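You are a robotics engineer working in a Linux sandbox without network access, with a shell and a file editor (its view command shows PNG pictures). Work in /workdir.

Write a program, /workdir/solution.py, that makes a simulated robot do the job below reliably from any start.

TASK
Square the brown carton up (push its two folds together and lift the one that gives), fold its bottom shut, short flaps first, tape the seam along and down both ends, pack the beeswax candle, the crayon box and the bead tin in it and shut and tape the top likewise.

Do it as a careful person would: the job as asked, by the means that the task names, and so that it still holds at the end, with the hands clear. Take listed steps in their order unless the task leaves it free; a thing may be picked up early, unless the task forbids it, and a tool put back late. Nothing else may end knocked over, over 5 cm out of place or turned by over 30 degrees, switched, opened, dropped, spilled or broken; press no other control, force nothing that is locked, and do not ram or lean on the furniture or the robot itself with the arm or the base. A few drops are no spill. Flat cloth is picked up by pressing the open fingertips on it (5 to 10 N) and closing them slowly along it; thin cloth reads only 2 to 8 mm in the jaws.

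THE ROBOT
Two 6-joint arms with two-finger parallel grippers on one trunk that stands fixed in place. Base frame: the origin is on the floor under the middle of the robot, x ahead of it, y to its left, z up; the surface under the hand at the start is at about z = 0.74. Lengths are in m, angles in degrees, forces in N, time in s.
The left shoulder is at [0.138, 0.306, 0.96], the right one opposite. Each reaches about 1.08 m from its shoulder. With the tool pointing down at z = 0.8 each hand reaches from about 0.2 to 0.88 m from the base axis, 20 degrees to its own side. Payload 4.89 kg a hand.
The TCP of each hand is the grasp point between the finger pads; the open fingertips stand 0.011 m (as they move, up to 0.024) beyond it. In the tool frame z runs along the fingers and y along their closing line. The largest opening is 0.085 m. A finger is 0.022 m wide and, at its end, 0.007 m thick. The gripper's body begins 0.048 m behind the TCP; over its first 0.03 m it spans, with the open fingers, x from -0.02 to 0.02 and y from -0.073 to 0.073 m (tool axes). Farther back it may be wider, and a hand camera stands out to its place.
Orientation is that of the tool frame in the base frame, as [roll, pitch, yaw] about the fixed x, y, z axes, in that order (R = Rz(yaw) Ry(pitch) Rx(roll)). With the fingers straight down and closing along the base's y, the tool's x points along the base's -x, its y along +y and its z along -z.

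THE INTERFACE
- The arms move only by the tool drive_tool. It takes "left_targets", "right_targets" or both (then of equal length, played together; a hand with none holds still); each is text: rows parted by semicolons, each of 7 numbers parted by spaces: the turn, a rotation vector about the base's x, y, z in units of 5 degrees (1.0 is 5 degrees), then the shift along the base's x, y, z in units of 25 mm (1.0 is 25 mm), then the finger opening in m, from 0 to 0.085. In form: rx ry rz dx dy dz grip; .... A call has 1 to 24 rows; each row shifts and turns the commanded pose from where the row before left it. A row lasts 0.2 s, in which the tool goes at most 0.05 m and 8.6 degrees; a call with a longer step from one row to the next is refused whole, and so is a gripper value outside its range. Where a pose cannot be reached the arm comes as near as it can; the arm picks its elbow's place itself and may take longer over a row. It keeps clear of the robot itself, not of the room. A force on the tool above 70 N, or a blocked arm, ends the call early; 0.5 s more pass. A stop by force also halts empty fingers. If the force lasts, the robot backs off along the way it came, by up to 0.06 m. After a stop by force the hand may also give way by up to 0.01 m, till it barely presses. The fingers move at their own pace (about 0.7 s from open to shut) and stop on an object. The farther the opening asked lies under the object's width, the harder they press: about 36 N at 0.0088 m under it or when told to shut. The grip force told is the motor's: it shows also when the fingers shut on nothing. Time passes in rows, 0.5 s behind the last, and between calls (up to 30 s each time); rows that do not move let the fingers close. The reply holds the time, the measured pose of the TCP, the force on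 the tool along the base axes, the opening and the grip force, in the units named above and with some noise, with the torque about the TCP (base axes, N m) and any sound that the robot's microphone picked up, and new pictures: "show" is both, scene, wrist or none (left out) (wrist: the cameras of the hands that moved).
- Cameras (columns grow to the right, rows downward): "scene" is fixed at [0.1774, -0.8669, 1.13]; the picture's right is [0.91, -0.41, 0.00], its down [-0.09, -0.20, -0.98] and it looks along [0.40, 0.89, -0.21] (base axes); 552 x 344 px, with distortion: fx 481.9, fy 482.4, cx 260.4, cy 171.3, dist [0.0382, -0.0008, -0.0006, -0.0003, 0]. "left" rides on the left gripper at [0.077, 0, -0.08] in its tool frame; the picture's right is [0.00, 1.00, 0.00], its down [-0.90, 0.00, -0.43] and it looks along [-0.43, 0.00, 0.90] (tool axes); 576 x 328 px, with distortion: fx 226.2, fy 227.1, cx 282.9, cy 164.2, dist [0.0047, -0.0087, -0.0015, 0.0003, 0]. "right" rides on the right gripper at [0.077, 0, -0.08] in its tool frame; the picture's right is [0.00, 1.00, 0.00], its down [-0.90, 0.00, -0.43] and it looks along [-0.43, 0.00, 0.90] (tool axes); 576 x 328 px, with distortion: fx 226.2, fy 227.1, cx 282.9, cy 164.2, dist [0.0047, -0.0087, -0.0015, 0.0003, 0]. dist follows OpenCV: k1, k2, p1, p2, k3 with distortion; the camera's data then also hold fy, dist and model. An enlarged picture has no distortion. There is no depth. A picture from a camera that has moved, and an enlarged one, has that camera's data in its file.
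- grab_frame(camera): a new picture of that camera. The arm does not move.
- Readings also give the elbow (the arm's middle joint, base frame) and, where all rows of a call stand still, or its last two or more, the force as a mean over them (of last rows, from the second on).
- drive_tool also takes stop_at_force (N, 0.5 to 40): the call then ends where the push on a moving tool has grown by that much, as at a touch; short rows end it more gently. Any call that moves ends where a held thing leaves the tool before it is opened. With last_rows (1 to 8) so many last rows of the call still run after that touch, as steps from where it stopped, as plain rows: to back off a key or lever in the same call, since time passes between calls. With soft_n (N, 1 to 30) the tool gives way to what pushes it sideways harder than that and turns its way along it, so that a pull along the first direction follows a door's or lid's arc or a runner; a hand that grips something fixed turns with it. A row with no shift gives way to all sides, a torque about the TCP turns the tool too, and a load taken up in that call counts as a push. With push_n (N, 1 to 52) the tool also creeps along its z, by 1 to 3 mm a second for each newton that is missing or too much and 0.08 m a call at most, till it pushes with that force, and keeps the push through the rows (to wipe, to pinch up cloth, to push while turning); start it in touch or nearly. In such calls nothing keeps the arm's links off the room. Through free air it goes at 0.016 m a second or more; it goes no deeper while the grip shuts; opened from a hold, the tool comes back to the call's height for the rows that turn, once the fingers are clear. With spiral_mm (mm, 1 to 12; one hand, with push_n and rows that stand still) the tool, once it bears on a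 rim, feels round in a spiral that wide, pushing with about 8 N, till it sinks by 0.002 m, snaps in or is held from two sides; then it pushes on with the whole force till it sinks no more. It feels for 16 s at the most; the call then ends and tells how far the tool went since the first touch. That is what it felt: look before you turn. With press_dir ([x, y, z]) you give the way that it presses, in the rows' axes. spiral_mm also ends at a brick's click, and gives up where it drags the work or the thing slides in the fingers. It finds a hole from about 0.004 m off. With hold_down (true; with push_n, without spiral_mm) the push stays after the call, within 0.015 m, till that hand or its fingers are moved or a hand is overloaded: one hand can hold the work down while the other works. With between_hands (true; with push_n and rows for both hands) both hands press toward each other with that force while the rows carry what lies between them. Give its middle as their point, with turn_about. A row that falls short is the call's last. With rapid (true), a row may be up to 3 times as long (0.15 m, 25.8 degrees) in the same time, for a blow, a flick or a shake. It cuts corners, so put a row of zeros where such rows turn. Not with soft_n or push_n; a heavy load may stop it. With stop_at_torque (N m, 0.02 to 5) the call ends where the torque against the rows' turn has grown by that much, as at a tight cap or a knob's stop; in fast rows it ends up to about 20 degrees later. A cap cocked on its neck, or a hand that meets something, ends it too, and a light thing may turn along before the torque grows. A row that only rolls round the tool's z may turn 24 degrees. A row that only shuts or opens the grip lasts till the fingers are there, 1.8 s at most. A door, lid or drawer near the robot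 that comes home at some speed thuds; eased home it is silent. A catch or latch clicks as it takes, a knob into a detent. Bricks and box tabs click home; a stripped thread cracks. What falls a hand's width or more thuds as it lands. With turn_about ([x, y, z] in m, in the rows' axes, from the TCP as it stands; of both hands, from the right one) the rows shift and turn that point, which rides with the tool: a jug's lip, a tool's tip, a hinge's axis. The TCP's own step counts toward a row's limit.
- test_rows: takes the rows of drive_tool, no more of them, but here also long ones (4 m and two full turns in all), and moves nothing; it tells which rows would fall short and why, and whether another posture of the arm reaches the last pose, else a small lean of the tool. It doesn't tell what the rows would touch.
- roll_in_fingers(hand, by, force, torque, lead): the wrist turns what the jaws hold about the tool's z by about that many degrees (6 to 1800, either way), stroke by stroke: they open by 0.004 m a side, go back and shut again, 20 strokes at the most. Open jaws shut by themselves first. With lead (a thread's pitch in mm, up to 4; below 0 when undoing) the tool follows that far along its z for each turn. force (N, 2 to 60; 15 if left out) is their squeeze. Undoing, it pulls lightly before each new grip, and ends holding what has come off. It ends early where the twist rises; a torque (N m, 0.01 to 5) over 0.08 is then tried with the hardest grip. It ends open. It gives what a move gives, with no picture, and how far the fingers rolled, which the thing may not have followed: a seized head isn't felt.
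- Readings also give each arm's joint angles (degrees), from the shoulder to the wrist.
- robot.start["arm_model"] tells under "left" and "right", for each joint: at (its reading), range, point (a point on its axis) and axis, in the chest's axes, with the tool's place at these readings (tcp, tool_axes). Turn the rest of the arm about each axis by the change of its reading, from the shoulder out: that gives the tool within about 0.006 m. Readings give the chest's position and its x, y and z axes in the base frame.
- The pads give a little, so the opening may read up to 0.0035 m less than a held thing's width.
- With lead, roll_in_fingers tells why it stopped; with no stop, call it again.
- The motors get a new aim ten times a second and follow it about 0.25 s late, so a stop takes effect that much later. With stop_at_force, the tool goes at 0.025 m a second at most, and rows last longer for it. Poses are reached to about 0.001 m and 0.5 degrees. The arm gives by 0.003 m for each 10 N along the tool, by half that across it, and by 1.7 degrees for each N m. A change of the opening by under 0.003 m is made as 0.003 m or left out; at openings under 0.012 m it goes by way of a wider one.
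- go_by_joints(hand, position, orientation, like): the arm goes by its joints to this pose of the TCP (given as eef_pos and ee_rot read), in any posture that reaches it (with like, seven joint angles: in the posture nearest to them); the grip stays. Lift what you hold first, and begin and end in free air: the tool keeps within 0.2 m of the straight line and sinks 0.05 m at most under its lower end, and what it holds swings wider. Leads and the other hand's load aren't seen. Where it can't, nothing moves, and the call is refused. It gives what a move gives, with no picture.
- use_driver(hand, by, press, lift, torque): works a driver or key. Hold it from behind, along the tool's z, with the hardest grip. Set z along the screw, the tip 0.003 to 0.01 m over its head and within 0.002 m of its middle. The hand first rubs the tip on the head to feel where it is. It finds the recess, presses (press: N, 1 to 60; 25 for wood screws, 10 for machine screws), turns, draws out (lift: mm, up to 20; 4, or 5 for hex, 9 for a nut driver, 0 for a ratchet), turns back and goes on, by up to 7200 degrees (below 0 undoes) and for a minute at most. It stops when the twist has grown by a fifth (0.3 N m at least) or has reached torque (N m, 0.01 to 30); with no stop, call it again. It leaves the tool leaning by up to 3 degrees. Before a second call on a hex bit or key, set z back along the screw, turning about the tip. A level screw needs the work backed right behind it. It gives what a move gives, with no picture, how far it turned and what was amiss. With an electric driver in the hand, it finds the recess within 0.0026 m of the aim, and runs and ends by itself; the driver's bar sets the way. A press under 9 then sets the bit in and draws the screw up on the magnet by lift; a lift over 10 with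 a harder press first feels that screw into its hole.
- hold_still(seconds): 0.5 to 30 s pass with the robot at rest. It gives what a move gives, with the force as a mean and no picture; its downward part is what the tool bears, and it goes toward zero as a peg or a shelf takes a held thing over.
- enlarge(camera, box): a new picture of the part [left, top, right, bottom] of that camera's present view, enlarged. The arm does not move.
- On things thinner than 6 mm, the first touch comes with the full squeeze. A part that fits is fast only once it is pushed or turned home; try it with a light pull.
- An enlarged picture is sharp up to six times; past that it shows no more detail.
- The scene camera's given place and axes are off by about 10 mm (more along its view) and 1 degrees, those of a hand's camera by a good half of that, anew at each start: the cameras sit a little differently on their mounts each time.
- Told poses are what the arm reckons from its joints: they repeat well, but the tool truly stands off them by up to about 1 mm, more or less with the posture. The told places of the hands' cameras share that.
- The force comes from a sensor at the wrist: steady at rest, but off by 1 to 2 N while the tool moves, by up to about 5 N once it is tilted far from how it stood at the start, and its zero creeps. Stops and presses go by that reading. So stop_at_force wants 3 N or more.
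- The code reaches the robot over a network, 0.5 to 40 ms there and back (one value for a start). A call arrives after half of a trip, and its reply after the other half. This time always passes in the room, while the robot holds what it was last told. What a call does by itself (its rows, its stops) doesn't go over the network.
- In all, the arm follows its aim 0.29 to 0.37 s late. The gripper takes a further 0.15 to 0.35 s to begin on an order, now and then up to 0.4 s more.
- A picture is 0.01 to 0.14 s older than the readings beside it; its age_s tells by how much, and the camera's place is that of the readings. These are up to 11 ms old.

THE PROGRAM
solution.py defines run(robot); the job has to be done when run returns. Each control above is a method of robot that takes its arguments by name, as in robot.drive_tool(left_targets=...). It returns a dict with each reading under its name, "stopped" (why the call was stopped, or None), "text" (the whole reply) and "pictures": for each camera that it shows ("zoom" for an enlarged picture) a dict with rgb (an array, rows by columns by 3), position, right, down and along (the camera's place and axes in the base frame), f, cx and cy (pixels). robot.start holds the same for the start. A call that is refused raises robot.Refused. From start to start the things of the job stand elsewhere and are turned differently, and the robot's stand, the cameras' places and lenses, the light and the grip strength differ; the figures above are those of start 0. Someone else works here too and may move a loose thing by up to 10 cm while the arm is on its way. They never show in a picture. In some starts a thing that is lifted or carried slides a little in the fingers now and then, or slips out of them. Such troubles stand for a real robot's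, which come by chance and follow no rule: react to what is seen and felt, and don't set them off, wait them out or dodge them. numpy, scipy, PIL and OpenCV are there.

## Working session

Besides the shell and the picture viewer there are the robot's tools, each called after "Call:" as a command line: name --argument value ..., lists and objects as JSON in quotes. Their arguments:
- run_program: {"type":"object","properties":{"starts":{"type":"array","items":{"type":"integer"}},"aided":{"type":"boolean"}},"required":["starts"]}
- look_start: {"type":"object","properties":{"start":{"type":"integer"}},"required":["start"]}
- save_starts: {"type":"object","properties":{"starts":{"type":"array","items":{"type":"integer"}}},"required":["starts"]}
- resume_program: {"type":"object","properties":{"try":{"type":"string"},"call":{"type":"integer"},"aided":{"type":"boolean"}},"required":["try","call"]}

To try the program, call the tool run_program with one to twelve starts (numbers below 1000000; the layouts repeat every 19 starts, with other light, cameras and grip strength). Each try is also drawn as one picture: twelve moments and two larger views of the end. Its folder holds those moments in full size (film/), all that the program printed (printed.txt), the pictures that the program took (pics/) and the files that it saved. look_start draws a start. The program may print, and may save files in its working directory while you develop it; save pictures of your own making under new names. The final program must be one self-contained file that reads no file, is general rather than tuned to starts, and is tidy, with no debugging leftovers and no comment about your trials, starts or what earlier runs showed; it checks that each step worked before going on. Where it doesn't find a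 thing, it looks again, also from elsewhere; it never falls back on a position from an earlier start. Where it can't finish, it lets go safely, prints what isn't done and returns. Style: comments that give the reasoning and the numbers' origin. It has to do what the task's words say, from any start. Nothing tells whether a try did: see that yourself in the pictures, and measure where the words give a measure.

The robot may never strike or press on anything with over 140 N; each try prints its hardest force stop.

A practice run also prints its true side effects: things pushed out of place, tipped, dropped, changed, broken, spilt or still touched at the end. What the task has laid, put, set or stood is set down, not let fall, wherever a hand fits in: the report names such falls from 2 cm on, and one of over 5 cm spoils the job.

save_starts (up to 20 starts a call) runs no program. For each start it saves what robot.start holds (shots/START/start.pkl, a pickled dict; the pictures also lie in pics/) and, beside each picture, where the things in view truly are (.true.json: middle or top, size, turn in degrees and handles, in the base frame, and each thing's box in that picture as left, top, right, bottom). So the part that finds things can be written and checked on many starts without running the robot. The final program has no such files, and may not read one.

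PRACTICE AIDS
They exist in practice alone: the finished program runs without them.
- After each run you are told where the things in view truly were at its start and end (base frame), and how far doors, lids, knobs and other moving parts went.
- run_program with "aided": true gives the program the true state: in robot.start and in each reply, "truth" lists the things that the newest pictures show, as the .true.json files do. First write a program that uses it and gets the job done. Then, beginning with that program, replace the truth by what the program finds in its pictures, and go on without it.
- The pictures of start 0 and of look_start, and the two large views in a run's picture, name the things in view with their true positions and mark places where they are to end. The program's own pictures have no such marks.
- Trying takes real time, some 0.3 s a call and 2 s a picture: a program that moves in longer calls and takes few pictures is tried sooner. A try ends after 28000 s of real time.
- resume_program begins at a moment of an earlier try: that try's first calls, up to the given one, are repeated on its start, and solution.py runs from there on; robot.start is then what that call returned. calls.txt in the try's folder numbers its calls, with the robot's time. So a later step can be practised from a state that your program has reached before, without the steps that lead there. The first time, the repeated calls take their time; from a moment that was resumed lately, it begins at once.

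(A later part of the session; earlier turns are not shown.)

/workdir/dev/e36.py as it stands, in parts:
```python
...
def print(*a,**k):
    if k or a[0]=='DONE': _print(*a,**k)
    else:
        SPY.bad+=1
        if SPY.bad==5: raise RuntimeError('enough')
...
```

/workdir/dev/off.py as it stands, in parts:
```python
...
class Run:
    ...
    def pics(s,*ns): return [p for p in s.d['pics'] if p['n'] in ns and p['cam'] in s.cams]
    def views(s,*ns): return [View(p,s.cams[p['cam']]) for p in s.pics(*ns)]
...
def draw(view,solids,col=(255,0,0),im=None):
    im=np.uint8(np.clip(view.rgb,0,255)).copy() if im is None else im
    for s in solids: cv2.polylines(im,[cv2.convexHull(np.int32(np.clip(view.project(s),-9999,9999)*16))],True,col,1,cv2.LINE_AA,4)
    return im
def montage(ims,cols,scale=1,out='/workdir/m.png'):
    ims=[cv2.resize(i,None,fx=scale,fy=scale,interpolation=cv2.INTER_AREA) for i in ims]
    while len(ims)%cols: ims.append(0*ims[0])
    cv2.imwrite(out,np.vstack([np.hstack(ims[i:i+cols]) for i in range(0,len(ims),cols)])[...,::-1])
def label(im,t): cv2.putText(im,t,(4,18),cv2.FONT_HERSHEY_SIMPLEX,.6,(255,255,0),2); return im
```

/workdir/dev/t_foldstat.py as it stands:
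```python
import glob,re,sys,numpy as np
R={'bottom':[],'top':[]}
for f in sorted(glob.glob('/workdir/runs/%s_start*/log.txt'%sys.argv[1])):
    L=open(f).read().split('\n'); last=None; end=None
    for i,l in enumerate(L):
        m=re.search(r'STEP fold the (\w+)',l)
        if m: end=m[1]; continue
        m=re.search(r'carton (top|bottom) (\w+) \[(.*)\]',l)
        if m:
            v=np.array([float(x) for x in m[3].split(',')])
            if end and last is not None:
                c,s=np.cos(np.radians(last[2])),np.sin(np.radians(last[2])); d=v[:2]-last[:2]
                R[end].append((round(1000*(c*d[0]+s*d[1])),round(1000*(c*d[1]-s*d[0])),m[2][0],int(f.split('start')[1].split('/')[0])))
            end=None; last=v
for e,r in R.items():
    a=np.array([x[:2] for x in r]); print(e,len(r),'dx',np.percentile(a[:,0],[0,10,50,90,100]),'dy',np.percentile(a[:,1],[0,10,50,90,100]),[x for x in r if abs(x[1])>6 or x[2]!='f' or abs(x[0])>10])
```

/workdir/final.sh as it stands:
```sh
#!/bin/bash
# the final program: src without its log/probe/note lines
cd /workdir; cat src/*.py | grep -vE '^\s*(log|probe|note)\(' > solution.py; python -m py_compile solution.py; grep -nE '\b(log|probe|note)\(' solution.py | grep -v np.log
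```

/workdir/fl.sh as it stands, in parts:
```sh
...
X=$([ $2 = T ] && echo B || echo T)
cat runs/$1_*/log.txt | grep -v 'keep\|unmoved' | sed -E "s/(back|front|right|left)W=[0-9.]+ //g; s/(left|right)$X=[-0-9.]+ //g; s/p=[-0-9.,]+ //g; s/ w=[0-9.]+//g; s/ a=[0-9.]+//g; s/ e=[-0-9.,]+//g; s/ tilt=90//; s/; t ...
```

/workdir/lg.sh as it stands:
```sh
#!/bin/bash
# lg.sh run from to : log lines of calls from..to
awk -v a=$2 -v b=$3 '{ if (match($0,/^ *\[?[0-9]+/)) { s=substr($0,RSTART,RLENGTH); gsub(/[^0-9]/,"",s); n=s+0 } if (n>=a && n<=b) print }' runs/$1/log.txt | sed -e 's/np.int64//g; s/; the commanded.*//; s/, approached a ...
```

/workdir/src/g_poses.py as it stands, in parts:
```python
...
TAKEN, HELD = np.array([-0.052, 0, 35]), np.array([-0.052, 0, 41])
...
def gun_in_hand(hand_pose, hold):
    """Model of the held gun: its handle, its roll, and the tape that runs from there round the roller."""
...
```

Call:
run_program --starts '[40717,91238,263519,7734,518246,333305,860412,125977,674021,29463,999101,450788]' --aided true

```text
start 40717: the program ran to its end; ended at 660 s after 361 calls; force stops 0; side effects: none; picture: runs/078_start40717/film.png
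truly, at the start (base frame, m): brown carton middle [0.681, 0.166, 0.742], turned -95.0 degrees; beeswax candle middle [0.693, 0.388, 0.765], turned -3.0 degrees; brown carton inside top [0.636, 0.169, 0.818], turned -95.0 degrees; crayon box middle [0.697, 0.475, 0.763], turned -3.0 degrees; bead tin middle [0.701, 0.563, 0.763], turned -3.0 degrees; brown carton back bottom flap middle [0.58, 0.024, 0.751], turned to 0.0 degrees (shut 90.0, open 0.0); brown carton right bottom flap middle [0.581, -0.012, 0.744], turned to -0.0 degrees (shut 90.0, open 0.0); brown carton back wall middle [0.668, 0.016, 0.751], turned to 178.0 degrees (shut 90.0, open 0.0); brown carton right wall middle [0.666, -0.019, 0.744], turned to 2.0 degrees (shut 90.0, open 0.0); brown carton right top flap middle [0.75, -0.026, 0.744], turned to -0.0 degrees (shut 90.0, open 0.0); brown carton back top flap middle [0.757, 0.009, 0.751], turned to 0.0 degrees (shut 90.0, open 0.0); blue tape gun middle [0.707, -0.202, 0.769], turned -1.0 degrees; brown carton front bottom flap middle [0.592, 0.173, 0.742], turned to 0.0 degrees (shut 90.0, open 0.0); red project board middle [0.697, 0.475, 0.744], turned -3.0 degrees; brown carton left bottom flap middle [0.599, 0.208, 0.748], turned to 0.0 degrees (shut 90.0, open 0.0); brown carton left wall middle [0.684, 0.201, 0.748], turned to 2.0 degrees (shut 90.0, open 0.0)
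truly, at the end (base frame, m): brown carton middle [0.635, 0.178, 0.792], turned 0.0 degrees; red project board middle [0.697, 0.475, 0.744], turned -3.0 degrees
truly, parts that move: brown carton back bottom flap turns from 90 (shut) to 0 (open) degrees: 0 at the start, 0 to 90 on the way, 90 at the end; brown carton right bottom flap turns from 90 (shut) to 0 (open) degrees: -0 at the start, -0 to 98.9 on the way, 89.7 at the end; brown carton back wall turns from 90 (shut) to 0 (open) degrees: 178 at the start, 45 to 178 on the way, 92 at the end; brown carton right wall turns from 90 (shut) to 0 (open) degrees: 2 at the start, 2 to 135.1 on the way, 88 at the end; brown carton right top flap turns from 90 (shut) to 0 (open) degrees: -0 at the start, -0 to 96 on the way, 89.8 at the end; brown carton back top flap turns from 90 (shut) to 0 (open) degrees: 0 at the start, 0 to 89.8 on the way, 89.7 at the end; brown carton front bottom flap turns from 90 (shut) to 0 (open) degrees: 0 at the start, 0 to 90.2 on the way, 89.9 at the end; brown carton left bottom flap turns from 90 (shut) to 0 (open) degrees: 0 at the start, 0 to 95.9 on the way, 89.7 at the end
pack the bead tin: the fingers have missed the bead tin
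DONE

start 91238: the program ran to its end; ended at 624 s after 342 calls; force stops 0; side effects: none; picture: runs/078_start91238/film.png
truly, at the start (base frame, m): brown carton middle [0.681, 0.166, 0.742], turned -95.0 degrees; beeswax candle middle [0.693, 0.388, 0.765], turned -3.0 degrees; brown carton inside top [0.636, 0.169, 0.818], turned -95.0 degrees; crayon box middle [0.697, 0.475, 0.763], turned -3.0 degrees; bead tin middle [0.701, 0.563, 0.763], turned -3.0 degrees; brown carton back bottom flap middle [0.58, 0.024, 0.751], turned to 0.0 degrees (shut 90.0, open 0.0); brown carton right bottom flap middle [0.581, -0.012, 0.744], turned to -0.0 degrees (shut 90.0, open 0.0); brown carton back wall middle [0.668, 0.016, 0.751], turned to 178.0 degrees (shut 90.0, open 0.0); brown carton back top flap middle [0.757, 0.009, 0.751], turned to 0.0 degrees (shut 90.0, open 0.0); brown carton front bottom flap middle [0.592, 0.173, 0.742], turned to 0.0 degrees (shut 90.0, open 0.0); blue tape gun middle [0.707, -0.202, 0.769], turned -1.0 degrees; brown carton left bottom flap middle [0.599, 0.208, 0.748], turned to 0.0 degrees (shut 90.0, open 0.0); red project board middle [0.697, 0.475, 0.744], turned -3.0 degrees; brown carton left wall middle [0.684, 0.201, 0.748], turned to 2.0 degrees (shut 90.0, open 0.0); brown carton front top flap middle [0.769, 0.158, 0.742], turned to 0.0 degrees (shut 90.0, open 0.0); brown carton left top flap middle [0.768, 0.194, 0.748], turned to 0.0 degrees (shut 90.0, open 0.0)
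truly, at the end (base frame, m): brown carton middle [0.631, 0.177, 0.792], turned -1.0 degrees; red project board middle [0.697, 0.475, 0.744], turned -2.0 degrees
truly, parts that move: brown carton back bottom flap turns from 90 (shut) to 0 (open) degrees: 0 at the start, 0 to 90.1 on the way, 90 at the end; brown carton right bottom flap turns from 90 (shut) to 0 (open) degrees: -0 at the start, -0 to 99.9 on the way, 89.7 at the end; brown carton back wall turns from 90 (shut) to 0 (open) degrees: 178 at the start, 45 to 178 on the way, 92.6 at the end; brown carton back top flap turns from 90 (shut) to 0 (open) degrees: 0 at the start, 0 to 89.9 on the way, 89.7 at the end; brown carton front bottom flap turns from 90 (shut) to 0 (open) degrees: 0 at the start, 0 to 90.3 on the way, 90 at the end; brown carton left bottom flap turns from 90 (shut) to 0 (open) degrees: 0 at the start, 0 to 96.3 on the way, 89.7 at the end; brown carton left wall turns from 90 (shut) to 0 (open) degrees: 2 at the start, 2 to 135.1 on the way, 87.4 at the end; brown carton front top flap turns from 90 (shut) to 0 (open) degrees: 0 at the start, 0 to 90.3 on the way, 90.1 at the end
DONE

start 263519: the program ran to its end; ended at 821 s after 434 calls; force stops 0; side effects: none; picture: runs/078_start263519/film.png
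truly, at the start (base frame, m): brown carton middle [0.628, -0.371, 0.742], turned -134.0 degrees; beeswax candle middle [0.846, -0.241, 0.765], turned -34.0 degrees; brown carton inside top [0.596, -0.34, 0.818], turned -134.0 degrees; crayon box middle [0.895, -0.168, 0.763], turned -34.0 degrees; bead tin middle [0.944, -0.095, 0.763], turned -34.0 degrees; brown carton back top flap middle [0.588, -0.54, 0.751], turned to 0.0 degrees (shut 90.0, open 0.0); brown carton back wall middle [0.524, -0.478, 0.751], turned to 178.0 degrees (shut 90.0, open 0.0); brown carton front top flap middle [0.692, -0.433, 0.742], turned to 0.0 degrees (shut 90.0, open 0.0); brown carton back bottom flap middle [0.46, -0.417, 0.751], turned to 0.0 degrees (shut 90.0, open 0.0); blue tape gun middle [0.432, -0.628, 0.769], turned -48.0 degrees; brown carton left top flap middle [0.714, -0.405, 0.748], turned to 0.0 degrees (shut 90.0, open 0.0); brown carton left wall middle [0.653, -0.346, 0.748], turned to 2.0 degrees (shut 90.0, open 0.0); leaflet middle [0.851, -0.637, 0.873], turned -129.0 degrees; brown carton front bottom flap middle [0.564, -0.309, 0.742], turned to 0.0 degrees (shut 90.0, open 0.0); brown carton left bottom flap middle [0.592, -0.286, 0.748], turned to 0.0 degrees (shut 90.0, open 0.0)
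truly, at the end (base frame, m): brown carton middle [0.657, -0.232, 0.792], turned 1.0 degrees; blue tape gun middle [0.461, -0.627, 0.769], turned -69.0 degrees; pink t-shirt middle [0.391, -0.897, 0.772], its own corners (two of the hem, then the upper outer ends) [[0.301, -0.844, 0.742], [0.353, -0.917, 0.741], [0.392, -0.999, 0.743], [0.431, -0.804, 0.741]], the middle of its top edge [0.483, -0.941, 0.749], 23% lying open
truly, parts that move: brown carton back top flap turns from 90 (shut) to 0 (open) degrees: 0 at the start, 0 to 90.3 on the way, 90 at the end; brown carton back wall turns from 90 (shut) to 0 (open) degrees: 178 at the start, 45 to 178 on the way, 91 at the end; brown carton front top flap turns from 90 (shut) to 0 (open) degrees: 0 at the start, -1.1 to 90.3 on the way, 90.3 at the end; brown carton back bottom flap turns from 90 (shut) to 0 (open) degrees: 0 at the start, 0 to 90 on the way, 90 at the end; brown carton left top flap turns from 90 (shut) to 0 (open) degrees: 0 at the start, 0 to 97.7 on the way, 90 at the end; brown carton left wall turns from 90 (shut) to 0 (open) degrees: 2 at the start, 2 to 135.1 on the way, 89 at the end; brown carton front bottom flap turns from 90 (shut) to 0 (open) degrees: 0 at the start, -0.6 to 90.1 on the way, 90 at the end; brown carton left bottom flap turns from 90 (shut) to 0 (open) degrees: 0 at the start, 0 to 96.3 on the way, 89.7 at the end
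tape the top: the tape gun does not sit in the fingers as it should
tape the top: the tape gun has slipped out of the fingers
DONE

start 7734: the program ran to its end; ended at 606 s after 337 calls; force stops 0; side effects: none; picture: runs/078_start7734/film.png
truly, at the start (base frame, m): brown carton middle [0.643, 0.218, 0.742], turned -104.0 degrees; beeswax candle middle [0.634, 0.462, 0.765], turned -80.0 degrees; brown carton inside top [0.6, 0.229, 0.818], turned -104.0 degrees; crayon box middle [0.721, 0.477, 0.763], turned -80.0 degrees; bead tin middle [0.808, 0.492, 0.763], turned -80.0 degrees; brown carton back bottom flap middle [0.522, 0.093, 0.751], turned to 0.0 degrees (shut 90.0, open 0.0); brown carton back wall middle [0.608, 0.072, 0.751], turned to 178.0 degrees (shut 90.0, open 0.0); brown carton front bottom flap middle [0.557, 0.239, 0.742], turned to 0.1 degrees (shut 90.0, open 0.0); brown carton back top flap middle [0.694, 0.052, 0.751], turned to 0.0 degrees (shut 90.0, open 0.0); brown carton left bottom flap middle [0.569, 0.272, 0.748], turned to 0.0 degrees (shut 90.0, open 0.0); brown carton left wall middle [0.651, 0.252, 0.748], turned to 2.0 degrees (shut 90.0, open 0.0); red project board middle [0.721, 0.477, 0.744], turned -80.0 degrees; brown carton front top flap middle [0.729, 0.197, 0.742], turned to 0.1 degrees (shut 90.0, open 0.0); blue tape gun middle [0.645, -0.188, 0.769], turned -8.0 degrees
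truly, at the end (base frame, m): brown carton middle [0.605, 0.206, 0.792], turned -1.0 degrees; pink t-shirt middle [0.811, -0.407, 0.772], its own corners (two of the hem, then the upper outer ends) [[0.71, -0.434, 0.742], [0.798, -0.448, 0.741], [0.884, -0.479, 0.743], [0.773, -0.313, 0.741]], the middle of its top edge [0.907, -0.373, 0.749], 23% lying open; red project board middle [0.721, 0.477, 0.744], turned -80.0 degrees
truly, parts that move: brown carton back bottom flap turns from 90 (shut) to 0 (open) degrees: 0 at the start, 0 to 90 on the way, 90 at the end; brown carton back wall turns from 90 (shut) to 0 (open) degrees: 178 at the start, 45 to 178 on the way, 91.7 at the end; brown carton front bottom flap turns from 90 (shut) to 0 (open) degrees: 0.1 at the start, 0.1 to 90.3 on the way, 90 at the end; brown carton back top flap turns from 90 (shut) to 0 (open) degrees: 0 at the start, 0 to 90 on the way, 89.8 at the end; brown carton left bottom flap turns from 90 (shut) to 0 (open) degrees: 0 at the start, 0 to 95.4 on the way, 89.7 at the end; brown carton left wall turns from 90 (shut) to 0 (open) degrees: 2 at the start, 2 to 135.1 on the way, 88.3 at the end; brown carton front top flap turns from 90 (shut) to 0 (open) degrees: 0.1 at the start, 0.1 to 90.3 on the way, 90.1 at the end; brown carton left top flap turns from 90 (shut) to 0 (open) degrees: 0 at the start, 0 to 99.4 on the way, 89.8 at the end
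DONE

start 518246: the program ran to its end; ended at 748 s after 399 calls; force stops 0; side effects: none; picture: runs/078_start518246/film.png
truly, at the start (base frame, m): brown carton middle [0.644, 0.095, 0.742], turned -68.0 degrees; beeswax candle middle [0.725, 0.379, 0.765], turned 108.0 degrees; brown carton inside top [0.603, 0.078, 0.818], turned -68.0 degrees; crayon box middle [0.641, 0.352, 0.763], turned 108.0 degrees; bead tin middle [0.557, 0.324, 0.763], turned 108.0 degrees; brown carton back bottom flap middle [0.619, -0.078, 0.751], turned to 0.0 degrees (shut 90.0, open 0.0); brown carton right bottom flap middle [0.636, -0.109, 0.744], turned to -0.0 degrees (shut 90.0, open 0.0); brown carton back wall middle [0.701, -0.044, 0.751], turned to 178.0 degrees (shut 90.0, open 0.0); brown carton front bottom flap middle [0.562, 0.061, 0.742], turned to 0.0 degrees (shut 90.0, open 0.0); brown carton right wall middle [0.715, -0.077, 0.744], turned to 2.0 degrees (shut 90.0, open 0.0); blue tape gun middle [0.654, -0.254, 0.769], turned 0.0 degrees; brown carton left bottom flap middle [0.552, 0.095, 0.748], turned to 0.0 degrees (shut 90.0, open 0.0); brown carton left wall middle [0.631, 0.127, 0.748], turned to 2.0 degrees (shut 90.0, open 0.0); red project board middle [0.641, 0.352, 0.744], turned 108.0 degrees; brown carton back top flap middle [0.784, -0.01, 0.751], turned to 0.0 degrees (shut 90.0, open 0.0); brown carton right top flap middle [0.793, -0.044, 0.744], turned to -0.0 degrees (shut 90.0, open 0.0)
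truly, at the end (base frame, m): brown carton middle [0.655, 0.148, 0.792], turned -11.0 degrees; pink t-shirt middle [0.811, -0.457, 0.772], its own corners (two of the hem, then the upper outer ends) [[0.709, -0.484, 0.742], [0.798, -0.499, 0.741], [0.884, -0.529, 0.743], [0.773, -0.364, 0.741]], the middle of its top edge [0.907, -0.423, 0.749], 23% lying open
truly, parts that move: brown carton back bottom flap turns from 90 (shut) to 0 (open) degrees: 0 at the start, -0.5 to 90 on the way, 90 at the end; brown carton right bottom flap turns from 90 (shut) to 0 (open) degrees: -0 at the start, -0 to 98.9 on the way, 89.7 at the end; brown carton back wall turns from 90 (shut) to 0 (open) degrees: 178 at the start, 45 to 178 on the way, 92.6 at the end; brown carton front bottom flap turns from 90 (shut) to 0 (open) degrees: 0 at the start, 0 to 90.3 on the way, 90 at the end; brown carton right wall turns from 90 (shut) to 0 (open) degrees: 2 at the start, 2 to 135 on the way, 87.4 at the end; brown carton left bottom flap turns from 90 (shut) to 0 (open) degrees: 0 at the start, 0 to 96.8 on the way, 89.7 at the end; brown carton left wall turns from 90 (shut) to 0 (open) degrees: 2 at the start, 2 to 135.1 on the way, 87.4 at the end; brown carton back top flap turns from 90 (shut) to 0 (open) degrees: 0 at the start, -0.2 to 90 on the way, 89.8 at the end
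tape the bottom: the tape gun does not sit in the fingers as it should
DONE

start 333305: the program ran to its end; ended at 594 s after 335 calls; force stops 0; side effects: none; picture: runs/078_start333305/film.png
truly, at the start (base frame, m): brown carton middle [0.632, 0.119, 0.742], turned -79.0 degrees; beeswax candle middle [0.785, 0.408, 0.765], turned 88.0 degrees; brown carton inside top [0.588, 0.111, 0.818], turned -79.0 degrees; crayon box middle [0.697, 0.412, 0.763], turned 88.0 degrees; bead tin middle [0.609, 0.415, 0.763], turned 88.0 degrees; red project board middle [0.697, 0.412, 0.744], turned 88.0 degrees; brown carton back bottom flap middle [0.572, -0.044, 0.751], turned to 0.0 degrees (shut 90.0, open 0.0); brown carton back wall middle [0.66, -0.028, 0.751], turned to 178.0 degrees (shut 90.0, open 0.0); brown carton front bottom flap middle [0.544, 0.103, 0.742], turned to 0.0 degrees (shut 90.0, open 0.0); brown carton left bottom flap middle [0.542, 0.138, 0.748], turned to 0.0 degrees (shut 90.0, open 0.0); brown carton back top flap middle [0.747, -0.011, 0.751], turned to 0.0 degrees (shut 90.0, open 0.0); brown carton left wall middle [0.625, 0.154, 0.748], turned to 2.0 degrees (shut 90.0, open 0.0); blue tape gun middle [0.624, -0.254, 0.769], turned -7.0 degrees; brown carton front top flap middle [0.719, 0.136, 0.742], turned to 0.0 degrees (shut 90.0, open 0.0); brown carton left top flap middle [0.709, 0.17, 0.748], turned to 0.0 degrees (shut 90.0, open 0.0)
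truly, at the end (base frame, m): brown carton middle [0.635, 0.177, 0.792], turned -5.0 degrees; blue tape gun middle [0.626, -0.255, 0.769], turned -7.0 degrees; pink t-shirt middle [0.811, -0.457, 0.772], its own corners (two of the hem, then the upper outer ends) [[0.709, -0.484, 0.742], [0.798, -0.499, 0.741], [0.884, -0.529, 0.743], [0.773, -0.364, 0.741]], the middle of its top edge [0.907, -0.423, 0.749], 23% lying open
truly, parts that move: brown carton back bottom flap turns from 90 (shut) to 0 (open) degrees: 0 at the start, 0 to 90.1 on the way, 90 at the end; brown carton back wall turns from 90 (shut) to 0 (open) degrees: 178 at the start, 45 to 178 on the way, 91.9 at the end; brown carton front bottom flap turns from 90 (shut) to 0 (open) degrees: 0 at the start, 0 to 90.3 on the way, 90 at the end; brown carton left bottom flap turns from 90 (shut) to 0 (open) degrees: 0 at the start, 0 to 96.3 on the way, 89.7 at the end; brown carton back top flap turns from 90 (shut) to 0 (open) degrees: 0 at the start, -0.1 to 89.8 on the way, 89.6 at the end; brown carton left wall turns from 90 (shut) to 0 (open) degrees: 2 at the start, 2 to 135.1 on the way, 88.1 at the end; brown carton front top flap turns from 90 (shut) to 0 (open) degrees: 0 at the start, 0 to 90.3 on the way, 90.1 at the end; brown carton left top flap turns from 90 (shut) to 0 (open) degrees: 0 at the start, 0 to 98.7 on the way, 89.7 at the end
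DONE

start 860412: the program ran to its end; ended at 634 s after 350 calls; force stops 0; side effects: none; picture: runs/078_start860412/film.png
truly, at the start (base frame, m): brown carton middle [0.619, 0.198, 0.742], turned -116.0 degrees; beeswax candle middle [0.66, 0.566, 0.765], turned 126.0 degrees; brown carton inside top [0.579, 0.218, 0.818], turned -116.0 degrees; crayon box middle [0.589, 0.515, 0.763], turned 126.0 degrees; bead tin middle [0.517, 0.463, 0.763], turned 126.0 degrees; brown carton back wall middle [0.553, 0.063, 0.751], turned to 178.0 degrees (shut 90.0, open 0.0); brown carton back top flap middle [0.633, 0.024, 0.751], turned to 0.0 degrees (shut 90.0, open 0.0); brown carton back bottom flap middle [0.473, 0.103, 0.751], turned to 0.0 degrees (shut 90.0, open 0.0); brown carton right bottom flap middle [0.461, 0.069, 0.744], turned to -0.0 degrees (shut 90.0, open 0.0); blue tape gun middle [0.59, -0.158, 0.769], turned -9.0 degrees; brown carton front top flap middle [0.699, 0.159, 0.742], turned to 0.0 degrees (shut 90.0, open 0.0); brown carton left wall middle [0.634, 0.229, 0.748], turned to 2.0 degrees (shut 90.0, open 0.0); brown carton front bottom flap middle [0.539, 0.237, 0.742], turned to 0.0 degrees (shut 90.0, open 0.0); red project board middle [0.589, 0.515, 0.744], turned 126.0 degrees; brown carton left top flap middle [0.711, 0.192, 0.748], turned to 0.0 degrees (shut 90.0, open 0.0); brown carton left bottom flap middle [0.558, 0.267, 0.748], turned to 0.0 degrees (shut 90.0, open 0.0)
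truly, at the end (base frame, m): brown carton middle [0.559, 0.263, 0.792], turned 2.0 degrees; red project board middle [0.589, 0.515, 0.744], turned 126.0 degrees; pink t-shirt middle [0.761, -0.357, 0.772], its own corners (two of the hem, then the upper outer ends) [[0.659, -0.384, 0.742], [0.748, -0.399, 0.741], [0.833, -0.429, 0.743], [0.723, -0.264, 0.741]], the middle of its top edge [0.857, -0.323, 0.749], 23% lying open; blue tape gun middle [0.586, -0.159, 0.769], turned -10.0 degrees
truly, parts that move: brown carton back wall turns from 90 (shut) to 0 (open) degrees: 178 at the start, 45 to 178 on the way, 91.2 at the end; brown carton back top flap turns from 90 (shut) to 0 (open) degrees: 0 at the start, -0.2 to 90.3 on the way, 89.7 at the end; brown carton back bottom flap turns from 90 (shut) to 0 (open) degrees: 0 at the start, -1.2 to 90.3 on the way, 90 at the end; brown carton right bottom flap turns from 90 (shut) to 0 (open) degrees: -0 at the start, -0 to 98.2 on the way, 89.7 at the end; brown carton front top flap turns from 90 (shut) to 0 (open) degrees: 0 at the start, 0 to 90.3 on the way, 90 at the end; brown carton left wall turns from 90 (shut) to 0 (open) degrees: 2 at the start, 2 to 135.1 on the way, 88.8 at the end; brown carton front bottom flap turns from 90 (shut) to 0 (open) degrees: 0 at the start, 0 to 90.3 on the way, 90 at the end; brown carton left top flap turns from 90 (shut) to 0 (open) degrees: 0 at the start, 0 to 97.8 on the way, 89.7 at the end
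DONE

start 125977: the program ran to its end; ended at 626 s after 335 calls; force stops 0; side effects: none; picture: runs/078_start125977/film.png
truly, at the start (base frame, m): brown carton middle [0.632, 0.119, 0.742], turned -79.0 degrees; beeswax candle middle [0.785, 0.408, 0.765], turned 88.0 degrees; brown carton inside top [0.588, 0.111, 0.818], turned -79.0 degrees; crayon box middle [0.697, 0.412, 0.763], turned 88.0 degrees; bead tin middle [0.609, 0.415, 0.763], turned 88.0 degrees; brown carton back bottom flap middle [0.572, -0.044, 0.751], turned to 0.0 degrees (shut 90.0, open 0.0); red project board middle [0.697, 0.412, 0.744], turned 88.0 degrees; brown carton back wall middle [0.66, -0.028, 0.751], turned to 178.0 degrees (shut 90.0, open 0.0); brown carton right bottom flap middle [0.583, -0.078, 0.744], turned to -0.0 degrees (shut 90.0, open 0.0); brown carton front bottom flap middle [0.544, 0.103, 0.742], turned to 0.0 degrees (shut 90.0, open 0.0); brown carton left bottom flap middle [0.542, 0.138, 0.748], turned to 0.0 degrees (shut 90.0, open 0.0); brown carton right wall middle [0.666, -0.062, 0.744], turned to 2.0 degrees (shut 90.0, open 0.0); brown carton left wall middle [0.625, 0.154, 0.748], turned to 2.0 degrees (shut 90.0, open 0.0); brown carton back top flap middle [0.747, -0.011, 0.751], turned to 0.0 degrees (shut 90.0, open 0.0); brown carton right top flap middle [0.75, -0.046, 0.744], turned to -0.0 degrees (shut 90.0, open 0.0); brown carton front top flap middle [0.719, 0.136, 0.742], turned to 0.0 degrees (shut 90.0, open 0.0)
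truly, at the end (base frame, m): brown carton middle [0.633, 0.178, 0.792], turned -6.0 degrees; blue tape gun middle [0.626, -0.256, 0.769], turned -7.0 degrees; pink t-shirt middle [0.811, -0.457, 0.772], its own corners (two of the hem, then the upper outer ends) [[0.709, -0.484, 0.742], [0.798, -0.499, 0.741], [0.884, -0.529, 0.743], [0.773, -0.364, 0.741]], the middle of its top edge [0.907, -0.423, 0.749], 23% lying open
truly, parts that move: brown carton back bottom flap turns from 90 (shut) to 0 (open) degrees: 0 at the start, 0 to 90.3 on the way, 90 at the end; brown carton back wall turns from 90 (shut) to 0 (open) degrees: 178 at the start, 45 to 178 on the way, 92.6 at the end; brown carton right bottom flap turns from 90 (shut) to 0 (open) degrees: -0 at the start, -0 to 99.2 on the way, 89.7 at the end; brown carton front bottom flap turns from 90 (shut) to 0 (open) degrees: 0 at the start, 0 to 90.3 on the way, 90 at the end; brown carton left bottom flap turns from 90 (shut) to 0 (open) degrees: 0 at the start, 0 to 96.5 on the way, 89.7 at the end; brown carton right wall turns from 90 (shut) to 0 (open) degrees: 2 at the start, 2 to 135 on the way, 87.4 at the end; brown carton left wall turns from 90 (shut) to 0 (open) degrees: 2 at the start, 2 to 135.1 on the way, 87.4 at the end; brown carton back top flap turns from 90 (shut) to 0 (open) degrees: 0 at the start, 0 to 90 on the way, 89.7 at the end
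DONE

start 674021: the program ran to its end; ended at 700 s after 396 calls; force stops 0; side effects: none; picture: runs/078_start674021/film.png
truly, at the start (base frame, m): brown carton middle [0.606, 0.086, 0.742], turned -85.0 degrees; beeswax candle middle [0.538, 0.277, 0.765], turned 0.0 degrees; brown carton inside top [0.562, 0.082, 0.819], turned -85.0 degrees; crayon box middle [0.537, 0.365, 0.763], turned 0.0 degrees; bead tin middle [0.537, 0.453, 0.763], turned 0.0 degrees; brown carton back bottom flap middle [0.53, -0.071, 0.751], turned to 0.0 degrees (shut 90.0, open 0.0); brown carton back wall middle [0.619, -0.063, 0.751], turned to 178.0 degrees (shut 90.0, open 0.0); brown carton front bottom flap middle [0.518, 0.079, 0.742], turned to -0.0 degrees (shut 90.0, open 0.0); brown carton left bottom flap middle [0.519, 0.114, 0.748], turned to 0.0 degrees (shut 90.0, open 0.0); brown carton left wall middle [0.603, 0.121, 0.748], turned to 2.0 degrees (shut 90.0, open 0.0); brown carton back top flap middle [0.707, -0.056, 0.751], turned to 0.0 degrees (shut 90.0, open 0.0); red project board middle [0.537, 0.365, 0.744], turned 0.0 degrees; brown carton front top flap middle [0.695, 0.094, 0.742], turned to -0.0 degrees (shut 90.0, open 0.0); brown carton left top flap middle [0.688, 0.128, 0.748], turned to 0.0 degrees (shut 90.0, open 0.0); blue tape gun middle [0.605, -0.23, 0.769], turned -13.0 degrees; leaflet middle [0.911, 0.134, 0.873], turned -71.0 degrees
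truly, at the end (base frame, m): brown carton middle [0.606, 0.188, 0.792], turned -3.0 degrees; pink t-shirt middle [0.761, -0.457, 0.772], its own corners (two of the hem, then the upper outer ends) [[0.659, -0.484, 0.742], [0.748, -0.499, 0.741], [0.834, -0.529, 0.743], [0.723, -0.364, 0.741]], the middle of its top edge [0.857, -0.423, 0.749], 23% lying open; blue tape gun middle [0.603, -0.23, 0.769], turned -14.0 degrees; red project board middle [0.537, 0.365, 0.744], turned 0.0 degrees
truly, parts that move: brown carton back bottom flap turns from 90 (shut) to 0 (open) degrees: 0 at the start, 0 to 90.3 on the way, 90 at the end; brown carton back wall turns from 90 (shut) to 0 (open) degrees: 178 at the start, 45 to 178 on the way, 90.8 at the end; brown carton front bottom flap turns from 90 (shut) to 0 (open) degrees: -0 at the start, -0 to 90.3 on the way, 90 at the end; brown carton left bottom flap turns from 90 (shut) to 0 (open) degrees: 0 at the start, 0 to 96.9 on the way, 89.7 at the end; brown carton left wall turns from 90 (shut) to 0 (open) degrees: 2 at the start, 2 to 135.1 on the way, 89.2 at the end; brown carton back top flap turns from 90 (shut) to 0 (open) degrees: 0 at the start, 0 to 90.3 on the way, 90 at the end; brown carton front top flap turns from 90 (shut) to 0 (open) degrees: -0 at the start, -0.1 to 90.3 on the way, 90.3 at the end; brown carton left top flap turns from 90 (shut) to 0 (open) degrees: 0 at the start, 0 to 99.7 on the way, 90 at the end
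DONE

start 29463: the program ran to its end; ended at 776 s after 416 calls; force stops 0; side effects: none; picture: runs/078_start29463/film.png
truly, at the start (base frame, m): brown carton middle [0.79, -0.088, 0.742], turned -124.0 degrees; beeswax candle middle [1.005, 0.036, 0.765], turned -9.0 degrees; brown carton inside top [0.753, -0.064, 0.818], turned -124.0 degrees; crayon box middle [1.018, 0.123, 0.763], turned -9.0 degrees; bead tin middle [1.031, 0.21, 0.763], turned -9.0 degrees; brown carton back bottom flap middle [0.633, -0.164, 0.751], turned to 0.0 degrees (shut 90.0, open 0.0); brown carton right bottom flap middle [0.617, -0.196, 0.744], turned to -0.0 degrees (shut 90.0, open 0.0); brown carton back wall middle [0.707, -0.213, 0.751], turned to 178.0 degrees (shut 90.0, open 0.0); blue tape gun middle [0.545, -0.357, 0.769], turned -46.0 degrees; brown carton back top flap middle [0.781, -0.262, 0.751], turned to 0.0 degrees (shut 90.0, open 0.0); brown carton front bottom flap middle [0.716, -0.039, 0.742], turned to 0.0 degrees (shut 90.0, open 0.0); brown carton left bottom flap middle [0.739, -0.012, 0.748], turned to 0.0 degrees (shut 90.0, open 0.0); brown carton left wall middle [0.809, -0.059, 0.748], turned to 2.0 degrees (shut 90.0, open 0.0); brown carton front top flap middle [0.864, -0.137, 0.742], turned to 0.0 degrees (shut 90.0, open 0.0); brown carton left top flap middle [0.88, -0.106, 0.748], turned to 0.0 degrees (shut 90.0, open 0.0)
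truly, at the end (base frame, m): brown carton middle [0.738, -0.034, 0.792], turned -5.0 degrees; pink t-shirt middle [0.533, -0.614, 0.772], its own corners (two of the hem, then the upper outer ends) [[0.442, -0.561, 0.742], [0.495, -0.634, 0.741], [0.534, -0.716, 0.743], [0.572, -0.521, 0.741]], the middle of its top edge [0.625, -0.658, 0.749], 23% lying open; blue tape gun middle [0.545, -0.36, 0.769], turned -46.0 degrees
truly, parts that move: brown carton back bottom flap turns from 90 (shut) to 0 (open) degrees: 0 at the start, 0 to 90 on the way, 90 at the end; brown carton right bottom flap turns from 90 (shut) to 0 (open) degrees: -0 at the start, -0 to 97.6 on the way, 89.7 at the end; brown carton back wall turns from 90 (shut) to 0 (open) degrees: 178 at the start, 45 to 178 on the way, 91.4 at the end; brown carton back top flap turns from 90 (shut) to 0 (open) degrees: 0 at the start, -0.2 to 90 on the way, 89.7 at the end; brown carton front bottom flap turns from 90 (shut) to 0 (open) degrees: 0 at the start, 0 to 90.1 on the way, 90 at the end; brown carton left bottom flap turns from 90 (shut) to 0 (open) degrees: 0 at the start, 0 to 96.4 on the way, 89.7 at the end; brown carton left wall turns from 90 (shut) to 0 (open) degrees: 2 at the start, 2 to 135.1 on the way, 88.6 at the end; brown carton front top flap turns from 90 (shut) to 0 (open) degrees: 0 at the start, 0 to 90 on the way, 90 at the end
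pack the crayon box: the crayon box has slipped out of the fingers
DONE

start 999101: the program ran to its end; ended at 669 s after 367 calls; force stops 0; side effects: none; picture: runs/078_start999101/film.png
truly, at the start (base frame, m): brown carton middle [0.655, 0.106, 0.742], turned -67.0 degrees; beeswax candle middle [0.698, 0.321, 0.765], turned 14.0 degrees; brown carton inside top [0.614, 0.089, 0.818], turned -67.0 degrees; crayon box middle [0.677, 0.406, 0.763], turned 14.0 degrees; bead tin middle [0.657, 0.492, 0.763], turned 14.0 degrees; brown carton front bottom flap middle [0.573, 0.072, 0.742], turned to 0.0 degrees (shut 90.0, open 0.0); brown carton left bottom flap middle [0.563, 0.105, 0.748], turned to 0.0 degrees (shut 90.0, open 0.0); brown carton back bottom flap middle [0.632, -0.066, 0.751], turned to 0.0 degrees (shut 90.0, open 0.0); brown carton right bottom flap middle [0.649, -0.097, 0.744], turned to -0.0 degrees (shut 90.0, open 0.0); brown carton left wall middle [0.641, 0.139, 0.748], turned to 2.0 degrees (shut 90.0, open 0.0); brown carton back wall middle [0.714, -0.031, 0.751], turned to 178.0 degrees (shut 90.0, open 0.0); brown carton front top flap middle [0.737, 0.141, 0.742], turned to 0.0 degrees (shut 90.0, open 0.0); brown carton left top flap middle [0.719, 0.172, 0.748], turned to 0.0 degrees (shut 90.0, open 0.0); brown carton back top flap middle [0.795, 0.003, 0.751], turned to 0.0 degrees (shut 90.0, open 0.0); brown carton right top flap middle [0.806, -0.03, 0.744], turned to -0.0 degrees (shut 90.0, open 0.0); blue tape gun middle [0.662, -0.264, 0.769], turned 5.0 degrees
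truly, at the end (base frame, m): brown carton middle [0.663, 0.12, 0.792], turned -10.0 degrees; red project board middle [0.677, 0.406, 0.744], turned 14.0 degrees
truly, parts that move: brown carton front bottom flap turns from 90 (shut) to 0 (open) degrees: 0 at the start, 0 to 90.1 on the way, 89.9 at the end; brown carton left bottom flap turns from 90 (shut) to 0 (open) degrees: 0 at the start, 0 to 96.6 on the way, 89.7 at the end; brown carton back bottom flap turns from 90 (shut) to 0 (open) degrees: 0 at the start, 0 to 90 on the way, 90 at the end; brown carton right bottom flap turns from 90 (shut) to 0 (open) degrees: -0 at the start, -0 to 97.5 on the way, 89.7 at the end; brown carton left wall turns from 90 (shut) to 0 (open) degrees: 2 at the start, 2 to 135.1 on the way, 88.6 at the end; brown carton back wall turns from 90 (shut) to 0 (open) degrees: 178 at the start, 45 to 178 on the way, 91.4 at the end; brown carton front top flap turns from 90 (shut) to 0 (open) degrees: 0 at the start, 0 to 90.1 on the way, 90.1 at the end; brown carton left top flap turns from 90 (shut) to 0 (open) degrees: 0 at the start, 0 to 97.5 on the way, 89.7 at the end
DONE

start 450788: the program ran to its end; ended at 913 s after 492 calls; force stops 0; side effects: none; picture: runs/078_start450788/film.png
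truly, at the start (base frame, m): brown carton middle [0.79, -0.088, 0.742], turned -124.0 degrees; beeswax candle middle [1.005, 0.036, 0.765], turned -9.0 degrees; brown carton inside top [0.753, -0.064, 0.818], turned -124.0 degrees; crayon box middle [1.018, 0.123, 0.763], turned -9.0 degrees; bead tin middle [1.031, 0.21, 0.763], turned -9.0 degrees; brown carton back bottom flap middle [0.633, -0.164, 0.751], turned to 0.0 degrees (shut 90.0, open 0.0); brown carton right bottom flap middle [0.617, -0.196, 0.744], turned to -0.0 degrees (shut 90.0, open 0.0); blue tape gun middle [0.545, -0.357, 0.769], turned -46.0 degrees; brown carton back wall middle [0.707, -0.213, 0.751], turned to 178.0 degrees (shut 90.0, open 0.0); brown carton left bottom flap middle [0.739, -0.012, 0.748], turned to 0.0 degrees (shut 90.0, open 0.0); brown carton front bottom flap middle [0.716, -0.039, 0.742], turned to 0.0 degrees (shut 90.0, open 0.0); brown carton back top flap middle [0.781, -0.262, 0.751], turned to 0.0 degrees (shut 90.0, open 0.0); brown carton left wall middle [0.809, -0.059, 0.748], turned to 2.0 degrees (shut 90.0, open 0.0); brown carton front top flap middle [0.864, -0.138, 0.742], turned to 0.0 degrees (shut 90.0, open 0.0)
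truly, at the end (base frame, m): brown carton middle [0.744, -0.029, 0.792], turned -4.0 degrees; pink t-shirt middle [0.533, -0.614, 0.772], its own corners (two of the hem, then the upper outer ends) [[0.442, -0.561, 0.742], [0.495, -0.634, 0.741], [0.533, -0.716, 0.743], [0.572, -0.521, 0.741]], the middle of its top edge [0.625, -0.658, 0.749], 23% lying open; blue tape gun middle [0.542, -0.357, 0.769], turned -47.0 degrees
truly, parts that move: brown carton back bottom flap turns from 90 (shut) to 0 (open) degrees: 0 at the start, 0 to 90.1 on the way, 89.9 at the end; brown carton right bottom flap turns from 90 (shut) to 0 (open) degrees: -0 at the start, -0 to 99.1 on the way, 89.7 at the end; brown carton back wall turns from 90 (shut) to 0 (open) degrees: 178 at the start, 45 to 178 on the way, 91.8 at the end; brown carton left bottom flap turns from 90 (shut) to 0 (open) degrees: 0 at the start, 0 to 96.3 on the way, 89.7 at the end; brown carton front bottom flap turns from 90 (shut) to 0 (open) degrees: 0 at the start, 0 to 90.3 on the way, 89.9 at the end; brown carton back top flap turns from 90 (shut) to 0 (open) degrees: 0 at the start, 0 to 90.1 on the way, 89.9 at the end; brown carton left wall turns from 90 (shut) to 0 (open) degrees: 2 at the start, 2 to 135.1 on the way, 88.2 at the end; brown carton front top flap turns from 90 (shut) to 0 (open) degrees: 0 at the start, 0 to 90 on the way, 90 at the end
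tape the bottom: the tape gun does not sit in the fingers as it should
tape the top: the tape gun has slipped out of the fingers
DONE
```

```bash
cd /workdir && for d in runs/078_start*; do n=${d##*start}; echo "== $n L$((n%19)) $(grep -E 'MISHAP|DONE|Error|blocked' $d/log.txt | sed -E 's/; the commanded.*//; s/ t=[0-9]+//' | cut -c1-120 | tr '\n' ';')"; done; python dev/t_foldstat.py 078
```

```text
== 125977 L7 [335] DONE;
== 263519 L8 [315] MISHAP tape the top the tape gun does not sit in the fingers as it should;[343] MISHAP tape the top the tape gun has slipped out of the fingers;[434] DONE;
== 29463 L13 [233] MISHAP pack the crayon box the crayon box has slipped out of the fingers;[416] DONE;
== 333305 L7 [335] DONE;
== 40717 L0 [232] MISHAP pack the bead tin the fingers have missed the bead tin;[361] DONE;
== 450788 L13 [88] MISHAP tape the bottom the tape gun does not sit in the fingers as it should;[361] MISHAP tape the top the tape gun has slipped out of the fingers;[492] DONE;
== 518246 L2 [87] MISHAP tape the bottom the tape gun does not sit in the fingers as it should;[399] DONE;
== 674021 L15 [396] DONE;
== 7734 L1 [337] DONE;
== 860412 L16 [350] DONE;
== 91238 L0 [342] DONE;
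== 999101 L5 [367] DONE;
bottom 12 dx [-8.  -7.  -6.5 -3.2 -2. ] dy [0. 1. 1. 2. 3.] [(-2, 0, 'o', 674021)]
top 12 dx [-6.  -5.  -2.  -0.1  0. ] dy [0. 0. 0. 1. 2.] []
```

```bash
cd /workdir; rm -rf /tmp/src_078; cp -r src /tmp/src_078; for n in 263519 450788 518246; do echo == $n; grep -E '\] hold|MISHAP|thud' runs/078_start$n/log.txt | cut -c1-130; done; echo; grep -hE '\] hold' runs/078_start*/log.txt | awk '{print $NF}' | sort -n | tr '\n' ' '; grep -hE '\] tape \[' runs/078_start*/log.txt | python -c "
import sys,re
print([min(map(float,re.findall(r'-?\d+\.\d+',l.split('tape')[1]))) for l in sys.stdin])"
```

```text
== 263519
[107 t=190] hold [-0.0561, -0.0025, 43.7644] 0.6362
[315 t=586] hold [-0.0651, -0.0013, 40.0752] 0.2585
[315 t=586] MISHAP tape the top the tape gun does not sit in the fingers as it should
[343 t=647] MISHAP tape the top the tape gun has slipped out of the fingers
[367 t=690] hold [-0.0562, -0.0024, 43.4075] 0.6937
== 450788
[88 t=159] hold [-0.0605, 0.0053, 50.226] 0.5958
[88 t=159] MISHAP tape the bottom the tape gun does not sit in the fingers as it should
[117 t=220] hold [-0.055, -0.0057, 42.3362] 0.8183
[361 t=677] MISHAP tape the top the tape gun has slipped out of the fingers
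[417 t=776] hold [-0.0577, 0.0008, 41.8637] 0.7115
== 518246
    85 heard: thud
[87 t=164] hold [-0.0467, -0.0005, 42.5851] 0.2039
[87 t=164] MISHAP tape the bottom the tape gun does not sit in the fingers as it should
[135 t=254] hold [-0.0528, -0.0041, 43.3358] 0.8705
[329 t=614] hold [-0.0525, -0.0041, 42.7114] 0.9388

0.2039 0.2585 0.5958 0.6362 0.6937 0.7115 0.7948 0.8183 0.8224 0.8473 0.8586 0.8592 0.8636 0.8667 0.8686 0.8705 0.8747 0.8756 0.8868 0.8907 0.8936 0.9023 0.9095 0.924 0.9312 0.9388 0.9406 [0.83, 0.86, 1.13, 1.1, 1.24, 1.07, 1.1, 1.09, 1.07, 0.83, 1.19, 1.04, 1.1, 1.1, 1.0, 1.13, 1.15, 0.86, 1.06, 1.15, 1.07, 0.92, 1.1, 1.04]
```

```bash
cd /workdir && ./lg.sh 078_start518246 78 135 150 | grep -v 'measure\|true:\|recognise\|skim' | head -24; cat > dev/t_h2.py <<'EOF'
import sys; sys.path.insert(0,'/workdir/dev')
from off import *
ims=[]
for name,n in (('078_start518246',87),('078_start518246',135),('078_start263519',315),('078_start263519',367)):
    r=Run(name); p=r.pics(n)[0]; v=r.views(n)[0]; rd=p['reading']
    pose=(np.array(rd['right_eef_pos']),Rotation.from_euler('xyz',rd['right_ee_rot'],degrees=True).as_matrix())
    ims.append(label(draw(v,[s for s,_ in gun_in_hand(pose,HELD)]),f'{name[9:]} {n}'))
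montage(ims,2)
EOF
python dev/t_h2.py
```

```text
[81 t=153] gripped tape gun 0.022
[83 t=156] carton bottom folded [0.6463, 0.0701, -11.1447, 1.1766, 47.7161, 45.1006, 87.0028, 86.8695] 0.9201
[83 t=156] STEP gun
    85 heard: thud
[87 t=164] unmoved bottom folded [0.0013, 0.001, 0.6017] 0.4553 0.455
[87 t=164] hold [-0.0467, -0.0005, 42.5851] 0.2039
[87 t=164] MISHAP tape the bottom the tape gun does not sit in the fingers as it should
    93 stopped in row 2 (right hand): the force on the tool changed by as much as was asked
[100 t=185] carton bottom folded [0.6465, 0.0712, -10.6895, 2.3348, 49.4412, 44.3647, 86.9264, 86.5715] 0.8749
[107 t=196] lay better 2 2.5995 right [0.0, 0.0, -1.0] [-1.0, 0.0, 0.0]
[107 t=196] place for gun right [0.6556, -0.2548, -0.6255] [0.0, 0.0, 0.0] 2.7908 1.8657
[113 t=208] gripped tape gun 0.034
    117 stopped in row 8 (right hand): the force on the tool changed by as much as was asked
[123 t=231] keep 1.5053 1.5179
[123 t=231] place for gun right [0.6556, -0.2548, -0.6255] [0.0, 0.0, 0.0] 1.8657 1.8657
[129 t=243] gripped tape gun 0.022
[131 t=246] carton bottom folded [0.6462, 0.0701, -11.0725, 1.0666, 46.8191, 44.9737, 86.9993, 87.0179] 0.885
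[131 t=246] STEP gun
[135 t=254] unmoved bottom folded [-0.0014, 0.0012, 0.4623] 0.5718 0.569
[135 t=254] hold [-0.0528, -0.0041, 43.3358] 0.8705
```

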